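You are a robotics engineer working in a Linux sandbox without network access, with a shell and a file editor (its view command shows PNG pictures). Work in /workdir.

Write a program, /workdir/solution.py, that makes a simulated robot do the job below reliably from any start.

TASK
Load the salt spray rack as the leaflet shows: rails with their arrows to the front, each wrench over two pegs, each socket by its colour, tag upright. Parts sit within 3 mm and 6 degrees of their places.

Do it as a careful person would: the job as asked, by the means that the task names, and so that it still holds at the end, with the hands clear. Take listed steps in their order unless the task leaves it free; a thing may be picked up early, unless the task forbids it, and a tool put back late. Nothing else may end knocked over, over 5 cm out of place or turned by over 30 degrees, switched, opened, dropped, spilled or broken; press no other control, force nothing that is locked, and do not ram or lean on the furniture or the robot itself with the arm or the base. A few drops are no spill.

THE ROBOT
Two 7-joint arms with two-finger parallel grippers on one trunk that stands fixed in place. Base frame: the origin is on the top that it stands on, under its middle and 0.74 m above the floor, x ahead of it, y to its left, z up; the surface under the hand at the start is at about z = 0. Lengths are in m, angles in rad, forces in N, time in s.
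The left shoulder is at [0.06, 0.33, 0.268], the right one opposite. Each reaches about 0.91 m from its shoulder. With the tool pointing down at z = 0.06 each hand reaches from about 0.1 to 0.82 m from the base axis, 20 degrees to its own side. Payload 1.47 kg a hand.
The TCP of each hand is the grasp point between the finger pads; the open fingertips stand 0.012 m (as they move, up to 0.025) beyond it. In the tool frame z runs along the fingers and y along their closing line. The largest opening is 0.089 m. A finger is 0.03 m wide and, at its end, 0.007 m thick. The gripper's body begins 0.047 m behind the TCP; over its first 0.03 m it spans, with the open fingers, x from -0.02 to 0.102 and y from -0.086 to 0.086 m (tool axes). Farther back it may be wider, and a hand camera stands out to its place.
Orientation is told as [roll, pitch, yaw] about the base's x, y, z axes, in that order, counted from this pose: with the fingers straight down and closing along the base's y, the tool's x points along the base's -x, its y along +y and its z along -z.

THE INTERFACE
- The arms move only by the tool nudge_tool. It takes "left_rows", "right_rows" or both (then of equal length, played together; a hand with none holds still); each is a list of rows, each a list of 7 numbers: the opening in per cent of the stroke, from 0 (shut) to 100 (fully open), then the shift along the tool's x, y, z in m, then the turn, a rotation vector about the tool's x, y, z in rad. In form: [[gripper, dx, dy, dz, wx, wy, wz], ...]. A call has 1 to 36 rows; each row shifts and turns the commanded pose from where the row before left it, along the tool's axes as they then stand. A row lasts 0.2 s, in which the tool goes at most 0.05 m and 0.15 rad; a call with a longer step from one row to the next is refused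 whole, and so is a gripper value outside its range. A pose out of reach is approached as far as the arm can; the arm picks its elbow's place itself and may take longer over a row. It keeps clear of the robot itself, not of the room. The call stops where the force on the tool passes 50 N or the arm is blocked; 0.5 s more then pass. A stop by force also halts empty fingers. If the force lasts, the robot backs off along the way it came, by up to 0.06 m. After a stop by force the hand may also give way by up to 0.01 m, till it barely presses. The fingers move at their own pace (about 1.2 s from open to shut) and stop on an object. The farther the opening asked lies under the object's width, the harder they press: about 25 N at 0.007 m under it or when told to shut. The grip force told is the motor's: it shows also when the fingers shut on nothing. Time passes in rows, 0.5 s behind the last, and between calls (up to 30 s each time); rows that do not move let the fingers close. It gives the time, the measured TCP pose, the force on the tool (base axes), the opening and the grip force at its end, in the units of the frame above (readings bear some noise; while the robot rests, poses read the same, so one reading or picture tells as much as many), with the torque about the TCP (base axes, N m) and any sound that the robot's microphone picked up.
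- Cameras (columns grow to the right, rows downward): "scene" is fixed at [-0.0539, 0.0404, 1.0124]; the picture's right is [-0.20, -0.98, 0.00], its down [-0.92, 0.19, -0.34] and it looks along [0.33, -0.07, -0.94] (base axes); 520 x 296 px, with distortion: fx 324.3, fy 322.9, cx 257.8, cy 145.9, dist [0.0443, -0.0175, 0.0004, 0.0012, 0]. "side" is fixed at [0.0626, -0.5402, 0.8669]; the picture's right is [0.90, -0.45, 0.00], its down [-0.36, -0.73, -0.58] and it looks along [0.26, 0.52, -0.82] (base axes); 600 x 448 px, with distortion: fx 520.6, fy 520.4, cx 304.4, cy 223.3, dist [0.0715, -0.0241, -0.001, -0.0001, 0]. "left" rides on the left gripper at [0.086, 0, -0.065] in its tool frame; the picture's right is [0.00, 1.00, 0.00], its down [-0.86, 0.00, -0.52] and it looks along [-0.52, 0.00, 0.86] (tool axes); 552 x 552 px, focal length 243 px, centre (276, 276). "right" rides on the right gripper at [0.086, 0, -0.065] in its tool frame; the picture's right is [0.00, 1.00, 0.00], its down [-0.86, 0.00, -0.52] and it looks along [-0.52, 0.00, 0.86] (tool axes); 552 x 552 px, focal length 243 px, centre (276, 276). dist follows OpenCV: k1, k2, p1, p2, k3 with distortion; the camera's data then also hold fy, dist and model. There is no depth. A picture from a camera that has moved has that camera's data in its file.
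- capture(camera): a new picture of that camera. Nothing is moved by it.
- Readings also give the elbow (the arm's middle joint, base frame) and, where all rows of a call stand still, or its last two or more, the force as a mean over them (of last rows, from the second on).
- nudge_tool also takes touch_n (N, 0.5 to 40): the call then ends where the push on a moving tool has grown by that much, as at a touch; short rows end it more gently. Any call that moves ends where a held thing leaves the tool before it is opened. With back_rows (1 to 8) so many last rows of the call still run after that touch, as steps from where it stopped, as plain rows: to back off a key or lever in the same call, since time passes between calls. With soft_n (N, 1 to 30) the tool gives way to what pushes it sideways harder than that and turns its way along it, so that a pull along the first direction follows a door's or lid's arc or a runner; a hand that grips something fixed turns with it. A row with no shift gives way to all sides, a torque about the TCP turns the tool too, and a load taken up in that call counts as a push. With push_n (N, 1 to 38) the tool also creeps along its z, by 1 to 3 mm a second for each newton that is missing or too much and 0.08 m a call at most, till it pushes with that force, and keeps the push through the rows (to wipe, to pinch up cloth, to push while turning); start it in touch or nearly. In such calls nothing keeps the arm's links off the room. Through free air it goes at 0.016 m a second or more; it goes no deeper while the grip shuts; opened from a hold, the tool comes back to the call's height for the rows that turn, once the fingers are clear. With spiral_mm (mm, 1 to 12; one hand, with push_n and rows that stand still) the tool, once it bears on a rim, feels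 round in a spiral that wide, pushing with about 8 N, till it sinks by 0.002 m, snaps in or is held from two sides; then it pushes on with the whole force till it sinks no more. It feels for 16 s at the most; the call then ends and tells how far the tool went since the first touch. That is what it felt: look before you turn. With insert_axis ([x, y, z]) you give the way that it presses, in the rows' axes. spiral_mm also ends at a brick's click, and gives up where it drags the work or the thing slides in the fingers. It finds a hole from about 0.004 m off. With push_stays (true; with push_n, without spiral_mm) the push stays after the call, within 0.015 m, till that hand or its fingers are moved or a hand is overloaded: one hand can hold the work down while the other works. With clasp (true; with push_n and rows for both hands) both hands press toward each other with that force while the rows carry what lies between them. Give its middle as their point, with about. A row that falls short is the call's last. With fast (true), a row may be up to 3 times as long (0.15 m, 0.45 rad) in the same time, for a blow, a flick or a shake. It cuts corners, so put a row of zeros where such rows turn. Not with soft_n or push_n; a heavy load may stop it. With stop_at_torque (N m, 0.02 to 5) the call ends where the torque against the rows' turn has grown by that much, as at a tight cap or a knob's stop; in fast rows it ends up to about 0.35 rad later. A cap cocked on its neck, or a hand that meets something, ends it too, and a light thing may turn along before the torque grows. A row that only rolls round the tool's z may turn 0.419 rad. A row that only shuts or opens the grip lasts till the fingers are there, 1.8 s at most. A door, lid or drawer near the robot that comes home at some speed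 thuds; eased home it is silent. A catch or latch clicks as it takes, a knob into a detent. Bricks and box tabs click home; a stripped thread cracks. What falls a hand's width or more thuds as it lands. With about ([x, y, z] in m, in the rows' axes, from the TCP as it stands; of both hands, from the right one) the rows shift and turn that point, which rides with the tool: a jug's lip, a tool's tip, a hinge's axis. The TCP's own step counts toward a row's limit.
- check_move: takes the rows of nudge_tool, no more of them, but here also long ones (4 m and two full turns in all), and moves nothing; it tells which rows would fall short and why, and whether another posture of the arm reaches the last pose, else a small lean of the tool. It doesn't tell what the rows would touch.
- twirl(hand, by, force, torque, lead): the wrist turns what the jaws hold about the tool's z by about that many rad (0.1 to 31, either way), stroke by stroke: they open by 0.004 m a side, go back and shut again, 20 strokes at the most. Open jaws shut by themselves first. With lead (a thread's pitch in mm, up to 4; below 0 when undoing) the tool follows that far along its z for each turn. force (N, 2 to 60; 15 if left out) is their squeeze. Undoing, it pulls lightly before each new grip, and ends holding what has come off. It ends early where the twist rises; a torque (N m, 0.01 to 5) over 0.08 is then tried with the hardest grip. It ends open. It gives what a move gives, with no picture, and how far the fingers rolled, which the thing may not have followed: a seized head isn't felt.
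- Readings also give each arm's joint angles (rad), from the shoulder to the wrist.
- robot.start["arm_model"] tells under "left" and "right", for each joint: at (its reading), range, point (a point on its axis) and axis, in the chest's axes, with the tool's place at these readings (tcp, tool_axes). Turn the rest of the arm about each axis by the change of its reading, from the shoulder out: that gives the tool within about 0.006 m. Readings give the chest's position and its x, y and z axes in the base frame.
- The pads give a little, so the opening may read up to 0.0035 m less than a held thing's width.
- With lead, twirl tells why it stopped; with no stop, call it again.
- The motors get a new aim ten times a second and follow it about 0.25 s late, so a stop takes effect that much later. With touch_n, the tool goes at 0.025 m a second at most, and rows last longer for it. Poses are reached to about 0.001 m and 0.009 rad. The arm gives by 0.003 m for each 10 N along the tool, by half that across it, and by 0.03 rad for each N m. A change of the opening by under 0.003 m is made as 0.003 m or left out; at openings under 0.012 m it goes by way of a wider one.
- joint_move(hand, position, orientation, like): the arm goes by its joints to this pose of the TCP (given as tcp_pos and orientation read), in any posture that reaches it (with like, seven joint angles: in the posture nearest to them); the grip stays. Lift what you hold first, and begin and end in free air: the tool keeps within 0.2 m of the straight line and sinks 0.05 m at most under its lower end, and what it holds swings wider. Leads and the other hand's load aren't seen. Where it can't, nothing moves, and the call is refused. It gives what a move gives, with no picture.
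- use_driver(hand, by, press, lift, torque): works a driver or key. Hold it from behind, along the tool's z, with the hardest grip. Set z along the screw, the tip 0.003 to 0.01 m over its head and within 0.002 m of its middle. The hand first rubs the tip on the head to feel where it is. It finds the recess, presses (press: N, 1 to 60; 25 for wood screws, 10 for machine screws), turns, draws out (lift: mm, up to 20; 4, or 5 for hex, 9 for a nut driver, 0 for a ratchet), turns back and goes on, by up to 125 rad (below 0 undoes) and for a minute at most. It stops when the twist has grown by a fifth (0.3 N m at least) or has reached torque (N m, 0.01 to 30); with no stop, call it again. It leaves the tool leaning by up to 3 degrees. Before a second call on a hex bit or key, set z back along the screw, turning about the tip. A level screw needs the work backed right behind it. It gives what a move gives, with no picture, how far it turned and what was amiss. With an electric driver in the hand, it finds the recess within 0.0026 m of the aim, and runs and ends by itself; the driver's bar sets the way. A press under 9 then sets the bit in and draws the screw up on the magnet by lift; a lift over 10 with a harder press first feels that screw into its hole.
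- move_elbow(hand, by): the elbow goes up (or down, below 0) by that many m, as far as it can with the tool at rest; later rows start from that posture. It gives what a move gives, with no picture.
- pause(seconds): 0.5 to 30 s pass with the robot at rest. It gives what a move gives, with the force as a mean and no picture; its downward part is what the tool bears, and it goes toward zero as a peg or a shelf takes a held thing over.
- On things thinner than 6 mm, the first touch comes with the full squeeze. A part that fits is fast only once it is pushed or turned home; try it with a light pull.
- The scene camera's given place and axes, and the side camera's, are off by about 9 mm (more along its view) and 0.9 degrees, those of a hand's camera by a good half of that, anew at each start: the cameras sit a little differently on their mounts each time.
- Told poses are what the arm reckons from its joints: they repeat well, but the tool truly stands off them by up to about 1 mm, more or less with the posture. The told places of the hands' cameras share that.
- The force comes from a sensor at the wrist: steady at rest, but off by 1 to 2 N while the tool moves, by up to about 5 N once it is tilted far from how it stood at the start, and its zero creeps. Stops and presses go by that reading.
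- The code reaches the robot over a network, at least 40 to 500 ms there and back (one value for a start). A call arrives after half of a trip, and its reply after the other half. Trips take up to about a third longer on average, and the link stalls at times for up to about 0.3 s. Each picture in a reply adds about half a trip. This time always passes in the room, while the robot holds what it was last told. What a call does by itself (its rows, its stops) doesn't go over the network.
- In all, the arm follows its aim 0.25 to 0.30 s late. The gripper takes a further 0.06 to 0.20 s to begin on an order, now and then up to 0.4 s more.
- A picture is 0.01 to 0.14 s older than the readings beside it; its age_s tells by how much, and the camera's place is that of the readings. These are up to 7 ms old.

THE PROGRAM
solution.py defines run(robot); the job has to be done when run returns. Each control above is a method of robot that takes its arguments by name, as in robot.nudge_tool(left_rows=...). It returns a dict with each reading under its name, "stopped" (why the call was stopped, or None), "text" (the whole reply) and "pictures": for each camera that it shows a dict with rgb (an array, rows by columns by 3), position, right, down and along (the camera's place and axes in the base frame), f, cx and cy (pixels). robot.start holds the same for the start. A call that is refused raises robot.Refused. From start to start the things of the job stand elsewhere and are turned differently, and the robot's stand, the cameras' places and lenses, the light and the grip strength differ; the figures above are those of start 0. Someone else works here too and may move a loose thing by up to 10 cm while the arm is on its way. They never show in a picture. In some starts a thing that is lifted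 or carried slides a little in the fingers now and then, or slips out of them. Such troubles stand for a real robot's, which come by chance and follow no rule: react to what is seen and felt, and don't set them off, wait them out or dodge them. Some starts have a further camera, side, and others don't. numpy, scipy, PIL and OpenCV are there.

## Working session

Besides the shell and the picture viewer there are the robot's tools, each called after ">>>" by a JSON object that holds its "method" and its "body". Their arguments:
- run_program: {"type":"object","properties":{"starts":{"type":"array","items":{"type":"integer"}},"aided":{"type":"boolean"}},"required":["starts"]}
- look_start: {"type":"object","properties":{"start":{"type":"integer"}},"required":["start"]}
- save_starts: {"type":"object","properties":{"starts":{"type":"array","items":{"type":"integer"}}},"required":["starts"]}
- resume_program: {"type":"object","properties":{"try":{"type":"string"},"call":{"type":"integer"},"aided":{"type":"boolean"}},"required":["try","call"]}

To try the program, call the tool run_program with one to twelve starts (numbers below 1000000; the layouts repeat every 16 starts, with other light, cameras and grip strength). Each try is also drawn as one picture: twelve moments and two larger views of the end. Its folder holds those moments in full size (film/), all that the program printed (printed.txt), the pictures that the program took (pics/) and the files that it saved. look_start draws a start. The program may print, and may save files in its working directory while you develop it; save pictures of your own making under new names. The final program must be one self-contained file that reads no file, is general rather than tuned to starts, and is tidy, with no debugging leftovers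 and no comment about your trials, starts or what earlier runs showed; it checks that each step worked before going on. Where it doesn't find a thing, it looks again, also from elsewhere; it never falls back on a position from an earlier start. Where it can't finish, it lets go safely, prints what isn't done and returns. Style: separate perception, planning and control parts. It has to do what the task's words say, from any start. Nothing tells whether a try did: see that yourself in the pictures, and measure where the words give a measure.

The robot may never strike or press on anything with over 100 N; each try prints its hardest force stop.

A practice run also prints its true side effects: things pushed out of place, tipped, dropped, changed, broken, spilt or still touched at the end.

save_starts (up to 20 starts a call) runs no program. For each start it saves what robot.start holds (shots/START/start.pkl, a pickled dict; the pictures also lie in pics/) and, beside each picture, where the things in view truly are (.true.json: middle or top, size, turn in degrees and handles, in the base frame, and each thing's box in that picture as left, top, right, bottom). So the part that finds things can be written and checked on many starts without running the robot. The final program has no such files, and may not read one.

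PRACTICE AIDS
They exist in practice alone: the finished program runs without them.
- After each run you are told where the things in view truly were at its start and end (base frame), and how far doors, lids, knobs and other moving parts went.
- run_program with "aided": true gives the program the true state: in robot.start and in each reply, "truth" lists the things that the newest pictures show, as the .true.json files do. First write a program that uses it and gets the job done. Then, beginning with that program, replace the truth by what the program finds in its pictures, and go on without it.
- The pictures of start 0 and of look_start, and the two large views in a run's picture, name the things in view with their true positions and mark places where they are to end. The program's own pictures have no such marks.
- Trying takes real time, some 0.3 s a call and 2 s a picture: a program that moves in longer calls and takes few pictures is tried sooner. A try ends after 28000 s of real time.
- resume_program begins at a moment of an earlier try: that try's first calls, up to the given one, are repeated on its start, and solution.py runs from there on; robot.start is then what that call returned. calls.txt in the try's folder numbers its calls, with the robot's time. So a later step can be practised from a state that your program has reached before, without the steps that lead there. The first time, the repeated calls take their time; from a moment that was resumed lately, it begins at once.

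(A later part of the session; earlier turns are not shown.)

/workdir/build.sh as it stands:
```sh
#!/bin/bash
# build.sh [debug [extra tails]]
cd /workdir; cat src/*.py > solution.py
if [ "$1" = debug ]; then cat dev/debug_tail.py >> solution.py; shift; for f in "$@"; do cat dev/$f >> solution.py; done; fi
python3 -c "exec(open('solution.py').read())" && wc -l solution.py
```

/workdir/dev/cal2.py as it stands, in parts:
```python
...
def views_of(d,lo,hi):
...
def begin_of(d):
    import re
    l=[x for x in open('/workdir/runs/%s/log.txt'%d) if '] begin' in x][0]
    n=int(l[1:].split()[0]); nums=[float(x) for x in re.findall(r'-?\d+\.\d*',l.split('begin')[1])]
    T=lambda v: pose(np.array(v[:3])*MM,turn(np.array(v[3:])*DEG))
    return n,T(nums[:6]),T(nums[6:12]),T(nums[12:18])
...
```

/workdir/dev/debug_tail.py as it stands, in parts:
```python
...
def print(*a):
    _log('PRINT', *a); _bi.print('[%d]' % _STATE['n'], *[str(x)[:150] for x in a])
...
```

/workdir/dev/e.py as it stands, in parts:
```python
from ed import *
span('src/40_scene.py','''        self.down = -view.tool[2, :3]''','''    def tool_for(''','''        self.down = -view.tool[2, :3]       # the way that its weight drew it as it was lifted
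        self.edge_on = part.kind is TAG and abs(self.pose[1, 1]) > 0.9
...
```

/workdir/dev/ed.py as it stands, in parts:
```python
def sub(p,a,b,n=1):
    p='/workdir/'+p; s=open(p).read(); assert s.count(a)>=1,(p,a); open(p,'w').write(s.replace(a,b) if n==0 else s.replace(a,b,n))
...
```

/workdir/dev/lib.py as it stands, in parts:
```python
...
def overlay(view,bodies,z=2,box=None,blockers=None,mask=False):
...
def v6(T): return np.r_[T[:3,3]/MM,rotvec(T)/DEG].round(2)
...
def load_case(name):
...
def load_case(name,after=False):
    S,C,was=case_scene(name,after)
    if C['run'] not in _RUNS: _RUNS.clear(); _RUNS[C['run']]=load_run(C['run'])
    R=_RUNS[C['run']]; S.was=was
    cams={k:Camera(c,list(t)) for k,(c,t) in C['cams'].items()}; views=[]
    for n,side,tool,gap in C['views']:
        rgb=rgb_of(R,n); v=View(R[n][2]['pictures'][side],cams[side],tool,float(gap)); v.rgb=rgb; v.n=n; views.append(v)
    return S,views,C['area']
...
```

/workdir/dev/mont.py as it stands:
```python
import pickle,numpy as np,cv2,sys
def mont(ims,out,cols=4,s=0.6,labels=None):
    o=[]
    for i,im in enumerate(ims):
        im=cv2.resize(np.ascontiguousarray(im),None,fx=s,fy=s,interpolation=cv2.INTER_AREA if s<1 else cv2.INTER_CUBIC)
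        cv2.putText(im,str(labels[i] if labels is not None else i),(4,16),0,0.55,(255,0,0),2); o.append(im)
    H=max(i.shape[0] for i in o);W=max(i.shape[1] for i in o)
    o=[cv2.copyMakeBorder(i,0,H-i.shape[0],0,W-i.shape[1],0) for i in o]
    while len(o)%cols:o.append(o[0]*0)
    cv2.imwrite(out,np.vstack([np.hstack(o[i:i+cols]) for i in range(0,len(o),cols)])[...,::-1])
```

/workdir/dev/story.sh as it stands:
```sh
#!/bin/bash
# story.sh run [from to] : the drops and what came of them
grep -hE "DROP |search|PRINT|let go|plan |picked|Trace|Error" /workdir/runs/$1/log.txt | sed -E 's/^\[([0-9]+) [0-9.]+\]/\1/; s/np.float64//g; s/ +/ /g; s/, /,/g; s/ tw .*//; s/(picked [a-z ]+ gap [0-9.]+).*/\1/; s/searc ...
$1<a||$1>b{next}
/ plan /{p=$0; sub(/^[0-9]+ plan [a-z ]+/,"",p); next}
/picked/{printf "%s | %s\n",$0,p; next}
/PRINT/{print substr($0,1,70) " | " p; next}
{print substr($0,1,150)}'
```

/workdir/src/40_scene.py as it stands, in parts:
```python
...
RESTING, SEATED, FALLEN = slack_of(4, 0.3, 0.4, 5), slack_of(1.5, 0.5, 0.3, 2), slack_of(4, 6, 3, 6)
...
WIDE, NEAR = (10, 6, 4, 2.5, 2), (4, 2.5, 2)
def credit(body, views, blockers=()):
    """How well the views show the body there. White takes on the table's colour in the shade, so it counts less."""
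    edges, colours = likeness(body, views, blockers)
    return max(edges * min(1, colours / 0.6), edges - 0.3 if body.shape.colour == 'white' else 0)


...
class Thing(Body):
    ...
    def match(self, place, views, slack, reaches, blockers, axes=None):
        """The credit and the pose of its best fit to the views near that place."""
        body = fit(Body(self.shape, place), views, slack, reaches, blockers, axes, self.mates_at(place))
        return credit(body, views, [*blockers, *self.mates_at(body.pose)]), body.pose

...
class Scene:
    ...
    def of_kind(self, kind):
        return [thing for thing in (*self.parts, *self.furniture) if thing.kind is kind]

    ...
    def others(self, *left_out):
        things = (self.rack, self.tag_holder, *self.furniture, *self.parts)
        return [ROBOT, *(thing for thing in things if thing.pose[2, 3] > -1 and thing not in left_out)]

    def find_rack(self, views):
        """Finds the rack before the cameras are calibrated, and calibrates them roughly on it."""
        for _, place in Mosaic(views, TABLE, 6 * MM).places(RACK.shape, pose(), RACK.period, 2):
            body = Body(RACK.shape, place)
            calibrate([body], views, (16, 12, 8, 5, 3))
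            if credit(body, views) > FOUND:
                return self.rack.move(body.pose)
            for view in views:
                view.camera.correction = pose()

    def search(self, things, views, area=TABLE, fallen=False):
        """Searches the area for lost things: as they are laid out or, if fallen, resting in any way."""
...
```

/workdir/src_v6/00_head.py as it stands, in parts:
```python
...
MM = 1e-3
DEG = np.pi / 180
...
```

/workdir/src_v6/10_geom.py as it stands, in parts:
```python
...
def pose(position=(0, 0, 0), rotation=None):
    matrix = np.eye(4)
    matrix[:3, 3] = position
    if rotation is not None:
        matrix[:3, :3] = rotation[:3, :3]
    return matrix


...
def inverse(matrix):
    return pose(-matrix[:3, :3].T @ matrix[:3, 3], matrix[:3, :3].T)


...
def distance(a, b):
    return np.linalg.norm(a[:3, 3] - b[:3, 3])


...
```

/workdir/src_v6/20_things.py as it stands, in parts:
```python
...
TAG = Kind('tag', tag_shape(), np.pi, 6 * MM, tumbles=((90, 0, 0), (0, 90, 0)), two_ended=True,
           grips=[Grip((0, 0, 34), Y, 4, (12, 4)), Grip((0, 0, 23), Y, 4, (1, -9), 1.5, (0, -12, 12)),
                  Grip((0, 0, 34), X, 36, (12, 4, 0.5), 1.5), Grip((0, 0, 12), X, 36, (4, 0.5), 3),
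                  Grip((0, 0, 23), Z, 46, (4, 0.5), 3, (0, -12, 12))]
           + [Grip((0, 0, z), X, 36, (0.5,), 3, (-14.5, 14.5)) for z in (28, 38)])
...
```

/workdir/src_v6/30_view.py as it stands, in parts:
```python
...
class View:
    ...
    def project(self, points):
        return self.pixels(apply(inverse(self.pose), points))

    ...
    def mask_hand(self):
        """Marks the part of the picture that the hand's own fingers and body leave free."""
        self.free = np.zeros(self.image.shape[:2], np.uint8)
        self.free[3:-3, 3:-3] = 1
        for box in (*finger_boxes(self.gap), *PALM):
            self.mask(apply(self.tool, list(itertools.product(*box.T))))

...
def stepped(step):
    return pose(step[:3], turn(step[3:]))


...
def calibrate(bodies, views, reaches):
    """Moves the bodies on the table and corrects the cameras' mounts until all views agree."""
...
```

```bash
cd /workdir/dev; cat cv.py; cat > t9.py <<'EOF'
from lib import *
ims=[]
for name in sys.argv[1:]:
    S,views,area=load_case(name); tag=S.of_kind(TAG)[0]
    print(name,'holder',v6(S.tag_holder.pose),'mates',len(tag.mates),'home',v6(tag.home),'pose',v6(tag.pose))
    home=tag.home
    S.search([tag],views,area,True)
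    sc,pl=tag.match(home,views,RESTING,NEAR,S.others(tag,*tag.mates))
    print(' found',v6(tag.pose),'%.2f'%credit(tag,views,S.others(tag)),'home fit %.2f'%sc,v6(pl))
    for v in views:
        c=(v.project(tag.middle)).astype(int); r=70
        box=(max(c[0]-r,0),max(c[1]-r,0),c[0]+r,c[1]+r)
        ims.append(overlay(v,[tag,S.tag_holder],3,box))
mont(ims,'/workdir/v/a.png',5,1)
EOF
OMP_NUM_THREADS=1 python3 t9.py 022_start92_259 022_start92_335
```

```text
"""cv.py case... : first views of the cases around the found part"""
from lib import *
ims=[]
for n in sys.argv[1:]:
    name=n if n[0]=='0' else '016_start'+n
    S,views,area=load_case(name,True); ps=[p for p in S.was if not p.lost and p in S.parts]; p=ps[-1]
    vs=sorted(views,key=lambda v:np.linalg.norm(v.project(p.middle)-276))[:2]
    for v in vs:
        c=np.clip(v.project(p.middle),90,462).astype(int); ims.append(overlay(v,[p],2,(c[0]-80,c[1]-70,c[0]+80,c[1]+70),S.others(p)))
mont(ims,'/workdir/v/a.png',4,1)
022_start92_259 holder [403.02 367.9   31.51  70.88  66.68 -70.91] mates 1 home [402.75 361.9   31.61  70.88  66.68 -70.91] pose [402.75 361.9   31.61  70.88  66.68 -70.91]
 found [401.48 334.16   6.31  -0.48  -0.26  88.04] 0.63 home fit 0.52 [402.38 362.4   33.67  70.35  67.07 -71.04]
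022_start92_335 holder [401.92 368.51  33.7   70.03  67.27 -71.2 ] mates 0 home [ 401.34  332.86   51.13  122.61 -129.58   -2.71] pose [ 401.34  332.86   51.13  122.61 -129.58   -2.71]
 found [400.26 315.31  34.21 -71.93 -67.88 -70.92] 0.74 home fit 0.68 [ 401.35  333.36   51.9   123.23 -129.22   -1.79]
```

View /workdir/v/a.png

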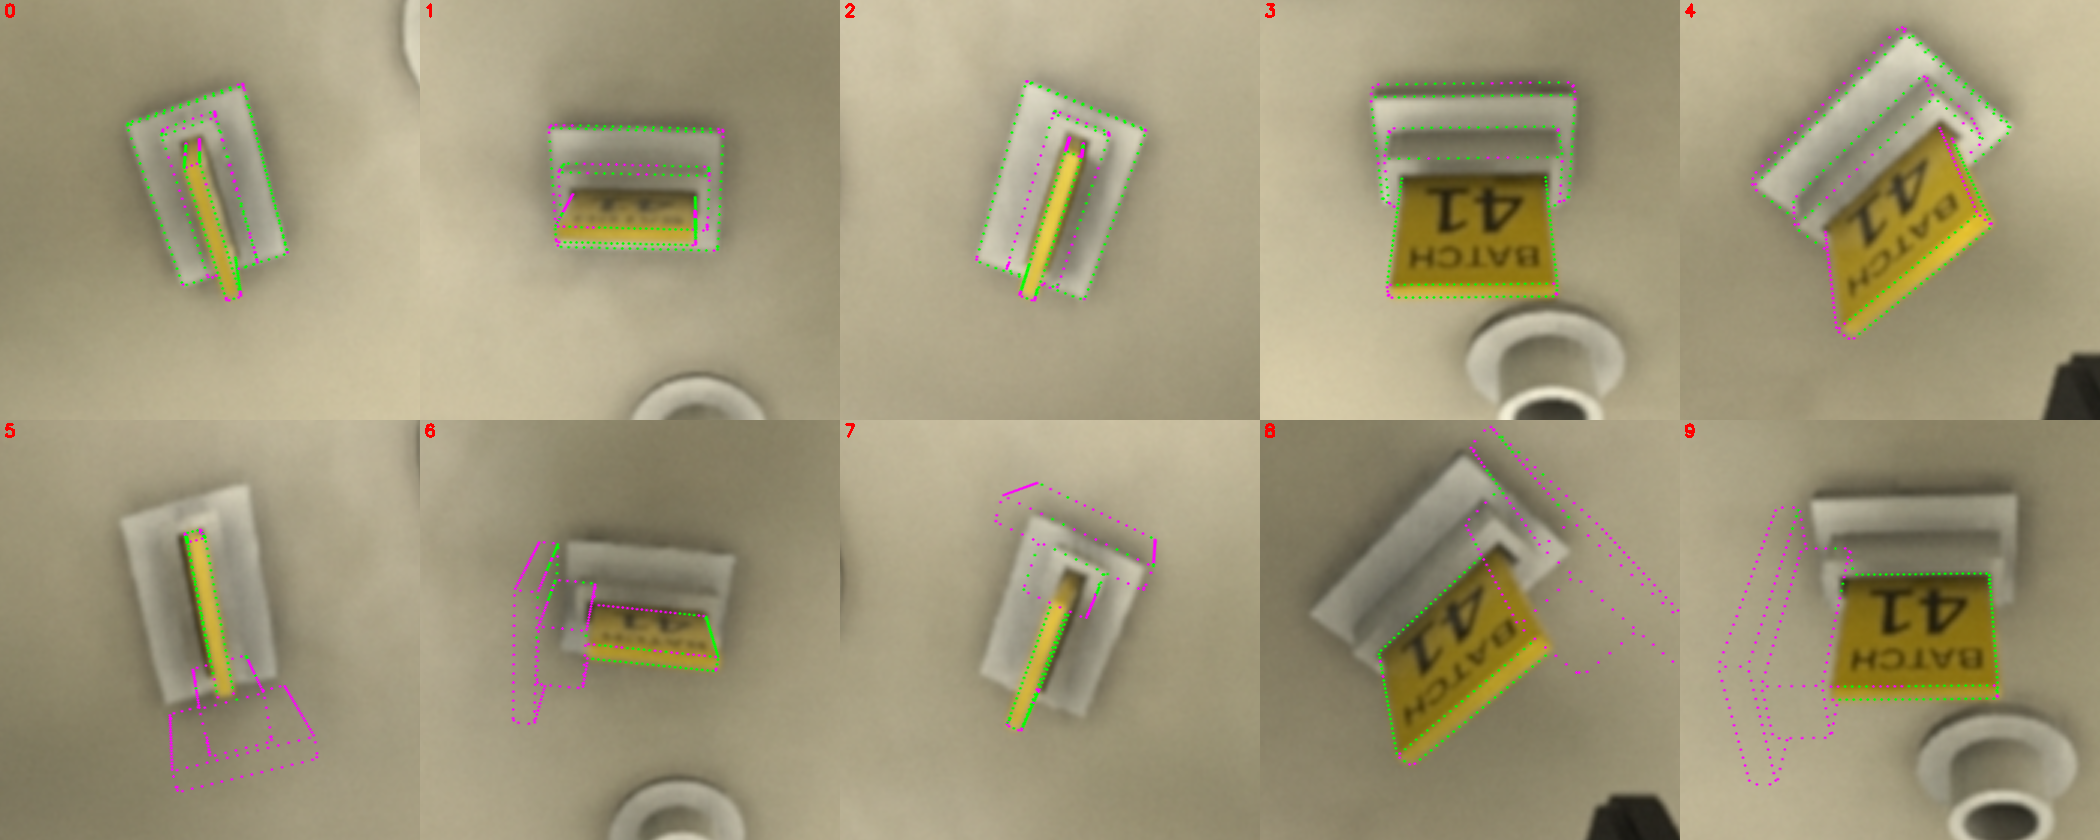

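```bash
cd /workdir; python3 - <<'EOF'
import sys; sys.path.insert(0,'dev')
from ed import *
sub('src/40_scene.py','(16, 12, 8, 5, 3))','(22, 16, 12, 8, 5, 3))')
EOF
cat dev/sc.py; cd dev; time OMP_NUM_THREADS=1 python3 sc.py 2>&1 | tail -20 | cut -c1-200
```

```text
from lib import *
NAME={'rail':'peg rail','tag':'batch tag','tube':'collector tube','funnel':'fog funnel','instrument stand':'air pipe'}
def tname(k): return NAME.get(k.name) or k.name.replace(' wrench',' ring wrench').replace(' socket',' test socket')
out={}
for i in map(int,sys.argv[1:]):
    f=SURVEYS[i]; views,cams,T,bp=loadcal(f); t=time.time()
    S=Scene(); S.rack.pose=bp; S.rack.lost=False
    S.search(S.furniture,views); t1=time.time(); S.search(S.parts,views)
    s=''
    for th in S.furniture+S.parts:
        if th.lost: s+=' | LOST '+th.kind.name; continue
        c=th.middle; d=min([np.linalg.norm(c[:2]-t_['centre'][:2]) for t_ in T if t_['name']==tname(th.kind)]+[np.nan])
        s+=' | %s %.1f %.2f'%(th.kind.name[:2]+th.kind.name.split()[-1][:1],d*1000,credit(th,views,S.others(th)))
    print(i,'%.0f+%.0fs'%(t1-t,time.time()-t1),s,flush=True)
    pickle.dump([th.pose for th in [S.rack,S.tag_holder]+S.furniture+S.parts],open('scene%d.pkl'%i,'wb'))
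real	0m0.761s
user	0m0.613s
sys	0m0.055s
```

```bash
cd /workdir; cat > dev/cal6.py <<'EOF'
"""find_rack under perturbed left camera"""
from cal2 import *
rng=np.random.default_rng(2); ok=[]
for d in sys.argv[1:]:
    n,cl,cr,rack=begin_of(d); V,cams=views_of(d,n-28,n); L=[v for v in V if v.side=='left'][:6]; told=[v.told for v in V]
    row=[]
    for t in range(3):
        e=stepped(rng.normal(0,[6*MM,6*MM,11*MM,.7*DEG,.7*DEG,.7*DEG]))
        for v,T in zip(V,told):
            if v.side=='left': v.told=T@cl@inverse(e)
        cams['left'].correction=pose(); cams['right'].correction=pose()
        for v in V: v.mask_hand()
        S=Scene(); S.find_rack(L)
        if S.rack.lost: row.append(('LOST',v6(e))); continue
        a=distance(cams['left'].correction,e)/MM
        calibrate([S.rack],V,(28,20,14,10,7,5,3,2,2))
        row.append((round(float(a),1),round(float(distance(cams['left'].correction,e)/MM),1),round(float(distance(cams['right'].correction,cr)/MM),1)))
    print(d,row,flush=True)
EOF
cd dev; (OMP_NUM_THREADS=1 python3 cal6.py $(ls ../runs | grep -E '^02[012]_' | head -8) > /tmp/a.txt &  OMP_NUM_THREADS=1 python3 cal6.py $(ls ../runs | grep -E '^02[012]_' | tail -9) > /tmp/b.txt; wait); cat /tmp/a.txt /tmp/b.txt; OMP_NUM_THREADS=1 python3 sc.py 0 5 12 | cut -c1-260
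```

```text
020_start80 [(1.1, 0.0, 0.0), (1.1, 0.0, 0.0), (1.1, 0.0, 0.0)]
020_start81 [(1.5, 0.0, 0.0), (4.6, 0.0, 0.0), (1.5, 0.0, 0.0)]
020_start82 [(0.6, 0.0, 0.0), (0.6, 0.0, 0.0), (0.6, 0.0, 0.0)]
020_start83 [(1.9, 0.0, 0.0), (1.3, 0.0, 0.0), (1.3, 0.0, 0.0)]
020_start84 [(1.0, 0.0, 0.0), (1.0, 0.0, 0.0), (1.0, 0.0, 0.0)]
021_start85 [(2.3, 0.0, 0.0), (2.3, 0.0, 0.0), (2.3, 0.0, 0.0)]
021_start86 [(0.7, 0.0, 0.0), (0.7, 0.0, 0.0), (0.7, 0.0, 0.0)]
021_start87 [(1.1, 0.0, 0.0), (1.1, 0.0, 0.0), (1.1, 0.0, 0.0)]
021_start88 [(0.4, 0.0, 0.0), (0.4, 0.0, 0.0), (0.4, 0.0, 0.0)]
021_start89 [(1.1, 0.0, 0.0), ('LOST', array([-6.06,  4.7 , 22.62, -1.15, -1.21, -1.05])), (1.1, 0.0, 0.0)]
021_start90 [(1.1, 0.0, 0.0), (1.1, 0.0, 0.0), (1.1, 0.0, 0.0)]
022_start91 [(1.3, 0.0, 0.0), (0.2, 0.0, 0.0), (0.2, 0.0, 0.0)]
022_start92 [(1.0, 0.0, 0.0), (1.1, 0.0, 0.0), (1.1, 0.0, 0.0)]
022_start93 [(0.8, 0.0, 0.0), (0.8, 0.0, 0.0), (0.8, 0.0, 0.0)]
022_start94 [(0.5, 0.0, 0.0), (16.1, 0.0, 0.0), (0.5, 0.0, 0.0)]
022_start95 [(0.5, 0.0, 0.0), (0.5, 0.0, 0.0), (0.5, 0.0, 0.0)]
022_start96 [(0.7, 0.0, 0.0), (0.8, 0.0, 0.0), (0.7, 0.0, 0.0)]
0 8+22s  | lel 1.3 0.56 | ins 0.8 0.73 | fuh 0.3 0.82 | wrr 1.3 0.72 | rar 0.5 0.72 | rar 0.6 0.70 | blw 1.1 0.69 | gow 0.7 0.68 | blw 0.6 0.69 | siw 0.8 0.64 | sis 0.4 0.61 | bls 0.5 0.66 | gos 0.4 0.72 | bls 0.4 0.71 | tat 0.6 0.60 | tut 0.6 0.62 | fuf 0.7 0
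5 7+22s  | lel nan 0.63 | ins 0.8 0.73 | fuh 0.4 0.89 | wrr 0.2 0.78 | rar 0.2 0.81 | rar 0.3 0.80 | blw 0.7 0.75 | gow 0.3 0.74 | blw 0.1 0.76 | siw 0.3 0.70 | sis 0.4 0.67 | bls 0.8 0.78 | gos 0.4 0.77 | bls 0.4 0.76 | tat 0.7 0.68 | tut 0.2 0.77 | fuf 0.4 0
12 7+23s  | lel 1.3 0.56 | ins 1.0 0.62 | fuh 0.3 0.84 | wrr 1.1 0.67 | rar 0.4 0.79 | rar 0.9 0.74 | blw 1.1 0.66 | gow 0.7 0.66 | blw 1.1 0.62 | siw 1.3 0.56 | sis 0.7 0.63 | bls 0.7 0.69 | gos 0.7 0.72 | bls 0.6 0.70 | tat 0.1 0.66 | tut 0.4 0.72 | fuf 0.5 
```

```bash
cd /workdir; ./build.sh debug
```

```text
2081 solution.py
```

>>> {"method": "run_program", "body": {"starts": [97,98,99,100,101,102]}}

```text
start 97: the program ran to its end; ended at 657 s after 305 calls; force stops 0; side effects: none; picture: runs/023_start97/film.png
truly, at the start (base frame, m): rack base middle [0.297, -0.105, 0.017], turned 10.0 degrees; peg rail middle [0.453, 0.068, 0.018], turned -95.0 degrees; peg rail middle [0.454, 0.151, 0.018], turned -97.0 degrees; silver ring wrench middle [0.271, -0.384, 0.017], turned 21.0 degrees; silver test socket middle [0.175, 0.1, 0.019], turned -81.0 degrees; black ring wrench middle [0.242, -0.309, 0.017], turned 21.0 degrees; black test socket middle [0.334, 0.088, 0.019], turned -98.0 degrees; gold ring wrench middle [0.286, -0.421, 0.017], turned 21.0 degrees; gold test socket middle [0.245, 0.078, 0.019], turned 45.0 degrees; blue ring wrench middle [0.257, -0.347, 0.017], turned 21.0 degrees; blue test socket middle [0.248, 0.134, 0.019], turned -65.0 degrees; collector tube middle [0.393, 0.311, 0.038], turned 99.0 degrees; fog funnel middle [0.215, 0.278, 0.023], turned -31.0 degrees; batch tag middle [0.463, 0.23, 0.029], turned -87.0 degrees; immersion heater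 middle [0.453, -0.55, 0.08], turned -90.0 degrees; air pipe middle [0.395, -0.55, 0.077], turned -90.0 degrees
truly, at the end (base frame, m): rack base middle [0.297, -0.105, 0.017], turned 10.0 degrees; peg rail middle [0.229, -0.153, 0.032], turned -6.0 degrees; peg rail middle [0.377, -0.127, 0.032], turned 26.0 degrees; silver ring wrench middle [0.312, -0.191, 0.041], turned 10.0 degrees; silver test socket middle [0.172, -0.041, 0.033], turned -41.0 degrees; black ring wrench middle [0.307, -0.157, 0.04], turned 10.0 degrees; black test socket middle [0.219, -0.033, 0.033], turned -105.0 degrees; gold ring wrench middle [0.3, -0.123, 0.04], turned 10.0 degrees; gold test socket middle [0.267, -0.024, 0.033], turned 2.0 degrees; blue ring wrench middle [0.294, -0.089, 0.04], turned 10.0 degrees; blue test socket middle [0.314, -0.016, 0.033], turned -49.0 degrees; collector tube middle [0.38, -0.011, 0.052], turned 94.0 degrees; fog funnel middle [0.381, -0.011, 0.096], turned -36.0 degrees; batch tag middle [0.181, -0.105, 0.037], turned -170.0 degrees; stem thermometer middle [0.337, -0.55, 0.069], turned -90.0 degrees; air pipe middle [0.395, -0.55, 0.077], turned -90.0 degrees
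[305] The rack is loaded.

start 98: the program ran to its end; ended at 646 s after 309 calls; force stops 0; side effects: none; picture: runs/023_start98/film.png
truly, at the start (base frame, m): rack base middle [0.315, 0.02, 0.017], turned -2.0 degrees; peg rail middle [0.469, 0.186, 0.018], turned -87.0 degrees; peg rail middle [0.452, 0.253, 0.018], turned -93.0 degrees; silver ring wrench middle [0.471, -0.28, 0.017], turned 18.0 degrees; silver test socket middle [0.296, 0.296, 0.019], turned -89.0 degrees; black ring wrench middle [0.446, -0.204, 0.017], turned 18.0 degrees; black test socket middle [0.34, 0.185, 0.019], turned -107.0 degrees; gold ring wrench middle [0.483, -0.318, 0.017], turned 18.0 degrees; gold test socket middle [0.279, 0.191, 0.019], turned -119.0 degrees; blue ring wrench middle [0.459, -0.242, 0.017], turned 18.0 degrees; blue test socket middle [0.344, 0.242, 0.019], turned -104.0 degrees; collector tube middle [0.523, 0.433, 0.038], turned -21.0 degrees; fog funnel middle [0.207, 0.279, 0.023], turned -21.0 degrees; batch tag middle [0.433, 0.341, 0.029], turned -79.0 degrees; wrench rest middle [0.465, -0.261, 0.007], turned -72.0 degrees; immersion heater middle [0.453, -0.45, 0.08], turned -90.0 degrees
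truly, at the end (base frame, m): rack base middle [0.315, 0.02, 0.017], turned -2.0 degrees; peg rail middle [0.238, -0.012, 0.032], turned -19.0 degrees; peg rail middle [0.388, -0.018, 0.032], turned 13.0 degrees; silver ring wrench middle [0.311, -0.068, 0.041], turned -2.0 degrees; silver test socket middle [0.207, 0.11, 0.033], turned -127.0 degrees; black ring wrench middle [0.313, -0.033, 0.04], turned -2.0 degrees; black test socket middle [0.255, 0.108, 0.033], turned -122.0 degrees; gold ring wrench middle [0.313, 0.003, 0.04], turned -3.0 degrees; gold test socket middle [0.303, 0.106, 0.033], turned -121.0 degrees; blue ring wrench middle [0.316, 0.038, 0.04], turned -2.0 degrees; blue test socket middle [0.351, 0.104, 0.033], turned -123.0 degrees; collector tube middle [0.416, 0.094, 0.052], turned -54.0 degrees; fog funnel middle [0.417, 0.093, 0.096], turned -23.0 degrees; batch tag middle [0.202, 0.044, 0.037], turned -2.0 degrees; stem thermometer middle [0.337, -0.45, 0.069], turned -90.0 degrees; air pipe middle [0.395, -0.45, 0.077], turned -90.0 degrees
[309] The rack is loaded.

start 99: the program ran to its end; ended at 650 s after 310 calls; force stops 0; side effects: none; picture: runs/023_start99/film.png
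truly, at the start (base frame, m): rack base middle [0.301, -0.053, 0.017], turned -91.0 degrees; peg rail middle [0.336, 0.12, 0.018], turned -95.0 degrees; peg rail middle [0.406, 0.211, 0.018], turned -89.0 degrees; silver ring wrench middle [0.266, -0.33, 0.017], turned 12.0 degrees; silver test socket middle [0.158, 0.189, 0.019], turned -107.0 degrees; black ring wrench middle [0.249, -0.252, 0.017], turned 12.0 degrees; black test socket middle [0.149, 0.057, 0.019], turned -82.0 degrees; gold ring wrench middle [0.275, -0.369, 0.017], turned 12.0 degrees; gold test socket middle [0.221, 0.189, 0.019], turned -107.0 degrees; blue ring wrench middle [0.257, -0.291, 0.017], turned 12.0 degrees; blue test socket middle [0.223, 0.128, 0.019], turned -112.0 degrees; collector tube middle [0.09, 0.157, 0.038], turned -93.0 degrees; fog funnel middle [0.489, 0.374, 0.023], turned 177.0 degrees; batch tag middle [0.451, 0.271, 0.029], turned -108.0 degrees; leaflet middle [0.615, 0.073, 0.133], turned -90.0 degrees; tag holder middle [0.451, 0.271, 0.009], turned -108.0 degrees
truly, at the end (base frame, m): rack base middle [0.3, -0.052, 0.017], turned -91.0 degrees; peg rail middle [0.264, -0.127, 0.032], turned -75.0 degrees; peg rail middle [0.266, 0.023, 0.032], turned -107.0 degrees; silver ring wrench middle [0.213, -0.051, 0.041], turned -91.0 degrees; silver test socket middle [0.388, 0.058, 0.033], turned -84.0 degrees; black ring wrench middle [0.248, -0.052, 0.04], turned -91.0 degrees; black test socket middle [0.387, 0.01, 0.033], turned -92.0 degrees; gold ring wrench middle [0.283, -0.052, 0.04], turned -91.0 degrees; gold test socket middle [0.385, -0.038, 0.033], turned -155.0 degrees; blue ring wrench middle [0.318, -0.054, 0.04], turned -91.0 degrees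; blue test socket middle [0.385, -0.087, 0.033], turned -84.0 degrees; collector tube middle [0.377, -0.152, 0.052], turned -93.0 degrees; fog funnel middle [0.377, -0.153, 0.096], turned 177.0 degrees; batch tag middle [0.322, 0.06, 0.037], turned -91.0 degrees; stem thermometer middle [0.287, -0.5, 0.069], turned -90.0 degrees; air pipe middle [0.345, -0.5, 0.077], turned -90.0 degrees
[310] The rack is loaded.

start 100: the program ran to its end; ended at 627 s after 309 calls; force stops 0; side effects: none; picture: runs/023_start100/film.png
truly, at the start (base frame, m): rack base middle [0.319, -0.079, 0.017], turned -174.0 degrees; peg rail middle [0.559, 0.055, 0.018], turned -62.0 degrees; peg rail middle [0.449, 0.147, 0.018], turned -102.0 degrees; silver ring wrench middle [0.258, -0.359, 0.017], turned 0.0 degrees; silver test socket middle [0.267, 0.177, 0.019], turned -102.0 degrees; black ring wrench middle [0.259, -0.279, 0.017], turned 0.0 degrees; black test socket middle [0.323, 0.087, 0.019], turned -93.0 degrees; gold ring wrench middle [0.258, -0.399, 0.017], turned 0.0 degrees; gold test socket middle [0.266, 0.098, 0.019], turned -127.0 degrees; blue ring wrench middle [0.259, -0.319, 0.017], turned 0.0 degrees; blue test socket middle [0.322, 0.136, 0.019], turned 3.0 degrees; collector tube middle [0.091, 0.143, 0.038], turned -17.0 degrees; fog funnel middle [0.17, 0.15, 0.023], turned -23.0 degrees; batch tag middle [0.49, 0.23, 0.029], turned -61.0 degrees; stem thermometer middle [0.337, -0.55, 0.069], turned -90.0 degrees; immersion heater middle [0.453, -0.55, 0.08], turned -90.0 degrees
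truly, at the end (base frame, m): rack base middle [0.319, -0.079, 0.017], turned -174.0 degrees; peg rail middle [0.241, -0.05, 0.032], turned -159.0 degrees; peg rail middle [0.39, -0.036, 0.032], turned 169.0 degrees; silver ring wrench middle [0.312, 0.01, 0.041], turned -175.0 degrees; silver test socket middle [0.438, -0.153, 0.033], turned -115.0 degrees; black ring wrench middle [0.315, -0.025, 0.04], turned -175.0 degrees; black test socket middle [0.392, -0.157, 0.033], turned -118.0 degrees; gold ring wrench middle [0.317, -0.061, 0.04], turned -174.0 degrees; gold test socket middle [0.344, -0.161, 0.033], turned -107.0 degrees; blue ring wrench middle [0.32, -0.095, 0.04], turned -174.0 degrees; blue test socket middle [0.296, -0.166, 0.033], turned 6.0 degrees; collector tube middle [0.23, -0.166, 0.052], turned 6.0 degrees; fog funnel middle [0.23, -0.167, 0.096], turned -18.0 degrees; batch tag middle [0.434, -0.088, 0.037], turned 6.0 degrees; stem thermometer middle [0.337, -0.55, 0.069], turned -90.0 degrees; air pipe middle [0.395, -0.55, 0.077], turned -90.0 degrees
[309] The rack is loaded.

start 101: the program ran to its end; ended at 736 s after 336 calls; force stops 0; side effects: none; picture: runs/023_start101/film.png
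truly, at the start (base frame, m): rack base middle [0.246, -0.094, 0.017], turned 1.0 degrees; peg rail middle [0.429, 0.075, 0.018], turned -100.0 degrees; peg rail middle [0.366, 0.142, 0.018], turned -79.0 degrees; silver ring wrench middle [0.345, -0.352, 0.017], turned 4.0 degrees; silver test socket middle [0.231, 0.082, 0.019], turned 5.0 degrees; black ring wrench middle [0.34, -0.272, 0.017], turned 4.0 degrees; black test socket middle [0.433, -0.036, 0.019], turned -108.0 degrees; gold ring wrench middle [0.348, -0.392, 0.017], turned 4.0 degrees; gold test socket middle [0.312, 0.085, 0.019], turned -35.0 degrees; blue ring wrench middle [0.342, -0.312, 0.017], turned 4.0 degrees; blue test socket middle [0.447, 0.019, 0.019], turned -120.0 degrees; collector tube middle [0.285, 0.263, 0.038], turned 34.0 degrees; fog funnel middle [0.115, 0.153, 0.023], turned -93.0 degrees; batch tag middle [0.546, 0.219, 0.029], turned -116.0 degrees; stem thermometer middle [0.337, -0.55, 0.069], turned -90.0 degrees; air pipe middle [0.395, -0.55, 0.077], turned -90.0 degrees
truly, at the end (base frame, m): rack base middle [0.247, -0.094, 0.017], turned 1.0 degrees; peg rail middle [0.323, -0.128, 0.032], turned 17.0 degrees; peg rail middle [0.173, -0.131, 0.032], turned -15.0 degrees; silver ring wrench middle [0.249, -0.182, 0.041], turned 1.0 degrees; silver test socket middle [0.132, -0.012, 0.033], turned 2.0 degrees; black ring wrench middle [0.248, -0.146, 0.04], turned 1.0 degrees; black test socket middle [0.181, -0.011, 0.033], turned -115.0 degrees; gold ring wrench middle [0.248, -0.112, 0.04], turned 1.0 degrees; gold test socket middle [0.229, -0.009, 0.033], turned 2.0 degrees; blue ring wrench middle [0.248, -0.077, 0.04], turned 1.0 degrees; blue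 test socket middle [0.277, -0.008, 0.033], turned -120.0 degrees; collector tube middle [0.343, -0.014, 0.052], turned 35.0 degrees; fog funnel middle [0.343, -0.015, 0.096], turned -91.0 degrees; batch tag middle [0.134, -0.077, 0.037], turned -179.0 degrees; stem thermometer middle [0.337, -0.55, 0.069], turned -90.0 degrees; air pipe middle [0.395, -0.55, 0.077], turned -90.0 degrees
[227] Trying again: the part has slipped out of the right hand.
[336] The rack is loaded.

start 102: the program ran to its end; ended at 662 s after 325 calls; force stops 0; side effects: none; picture: runs/023_start102/film.png
truly, at the start (base frame, m): rack base middle [0.415, 0.002, 0.017], turned -97.0 degrees; peg rail middle [0.483, 0.187, 0.018], turned -88.0 degrees; peg rail middle [0.408, 0.245, 0.018], turned -76.0 degrees; silver ring wrench middle [0.378, -0.284, 0.017], turned -6.0 degrees; silver test socket middle [0.215, 0.203, 0.019], turned -169.0 degrees; black ring wrench middle [0.387, -0.204, 0.017], turned -6.0 degrees; black test socket middle [0.246, 0.089, 0.019], turned -74.0 degrees; gold ring wrench middle [0.374, -0.323, 0.017], turned -6.0 degrees; gold test socket middle [0.282, 0.2, 0.019], turned -88.0 degrees; blue ring wrench middle [0.383, -0.244, 0.017], turned -6.0 degrees; blue test socket middle [0.286, 0.256, 0.019], turned -76.0 degrees; collector tube middle [0.113, 0.016, 0.038], turned -98.0 degrees; fog funnel middle [0.435, 0.335, 0.023], turned 79.0 degrees; batch tag middle [0.52, 0.261, 0.029], turned -67.0 degrees; tag holder middle [0.52, 0.261, 0.009], turned -67.0 degrees; funnel holder middle [0.36, 0.315, 0.012], turned -90.0 degrees
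truly, at the end (base frame, m): rack base middle [0.415, 0.002, 0.017], turned -97.0 degrees; peg rail middle [0.389, 0.081, 0.032], turned -113.0 degrees; peg rail middle [0.371, -0.068, 0.032], turned -81.0 degrees; silver ring wrench middle [0.328, 0.012, 0.041], turned -97.0 degrees; silver test socket middle [0.513, 0.103, 0.033], turned -157.0 degrees; black ring wrench middle [0.362, 0.008, 0.04], turned -97.0 degrees; black test socket middle [0.507, 0.055, 0.033], turned -96.0 degrees; gold ring wrench middle [0.397, 0.004, 0.04], turned -96.0 degrees; gold test socket middle [0.502, 0.008, 0.033], turned -89.0 degrees; blue ring wrench middle [0.432, 0.0, 0.04], turned -97.0 degrees; blue test socket middle [0.496, -0.04, 0.033], turned -93.0 degrees; collector tube middle [0.48, -0.104, 0.052], turned -104.0 degrees; fog funnel middle [0.481, -0.105, 0.096], turned 72.0 degrees; batch tag middle [0.448, 0.111, 0.037], turned -97.0 degrees; stem thermometer middle [0.337, -0.45, 0.069], turned -90.0 degrees; air pipe middle [0.395, -0.45, 0.077], turned -90.0 degrees
[60] Trying again: the rail is no longer where it was.
[325] The rack is loaded.
```

```bash
cd /workdir; dev/story.sh 023_start101 200 270; grep -hE "inspect" runs/023*/log.txt | sed -E 's/^\[[0-9 .]+\] inspect //' | awk -F'[][]' '{split($2,a," "); d=sqrt(a[1]^2+a[2]^2+a[3]^2); t=sqrt(a[4]^2+a[5]^2); if(d>m[$1])m[$1]=d; if(t>n[$1])n[$1]=t} END{for(k in m) printf "%s %.1f mm %.1f deg\n",k,m[k],n[k]}'; grep -c "feel " runs/023*/log.txt; grep -h cpu runs/023*/log.txt
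```

```text
205 picked gold socket gap 24.8 | 
216 let go gold socket OK
225 picked blue socket gap 24.4 | -1 final w25 0.26 L 0/0
227 PRINT Trying again: the part has slipped out of the right hand. | -1 final w25 0.26 L 0/0
237 [blue socket,[451,17,19],[-0.01,0,1.0],R,0.68]
241 [blue socket,[450,17,19],[0,0,1.0],R,0.75]
250 picked blue socket gap 24.4 | -1 final w25 0.26 L 0/0
265 [blue socket,[278,-8,34],[0,0,1.0],R,0.67]
265 let go blue socket OK
tag  0.9 mm 1.4 deg
blue socket  1.1 mm 0.5 deg
blue wrench  1.5 mm 0.7 deg
silver wrench  1.7 mm 1.0 deg
tube  1.1 mm 0.4 deg
rail  1.6 mm 0.5 deg
black socket  1.0 mm 0.6 deg
silver socket  1.0 mm 1.1 deg
gold wrench  1.3 mm 1.0 deg
black wrench  1.2 mm 1.2 deg
gold socket  1.2 mm 0.8 deg
funnel  1.4 mm 0.4 deg
runs/023_start100/log.txt:0
runs/023_start101/log.txt:0
runs/023_start102/log.txt:1
runs/023_start97/log.txt:0
runs/023_start98/log.txt:1
runs/023_start99/log.txt:1
[309 627.1] cpu 82
[336 735.7] cpu 112
[325 661.9] cpu 99
[305 656.9] cpu 81
[309 646.2] cpu 80
[310 650.4] cpu 83
```

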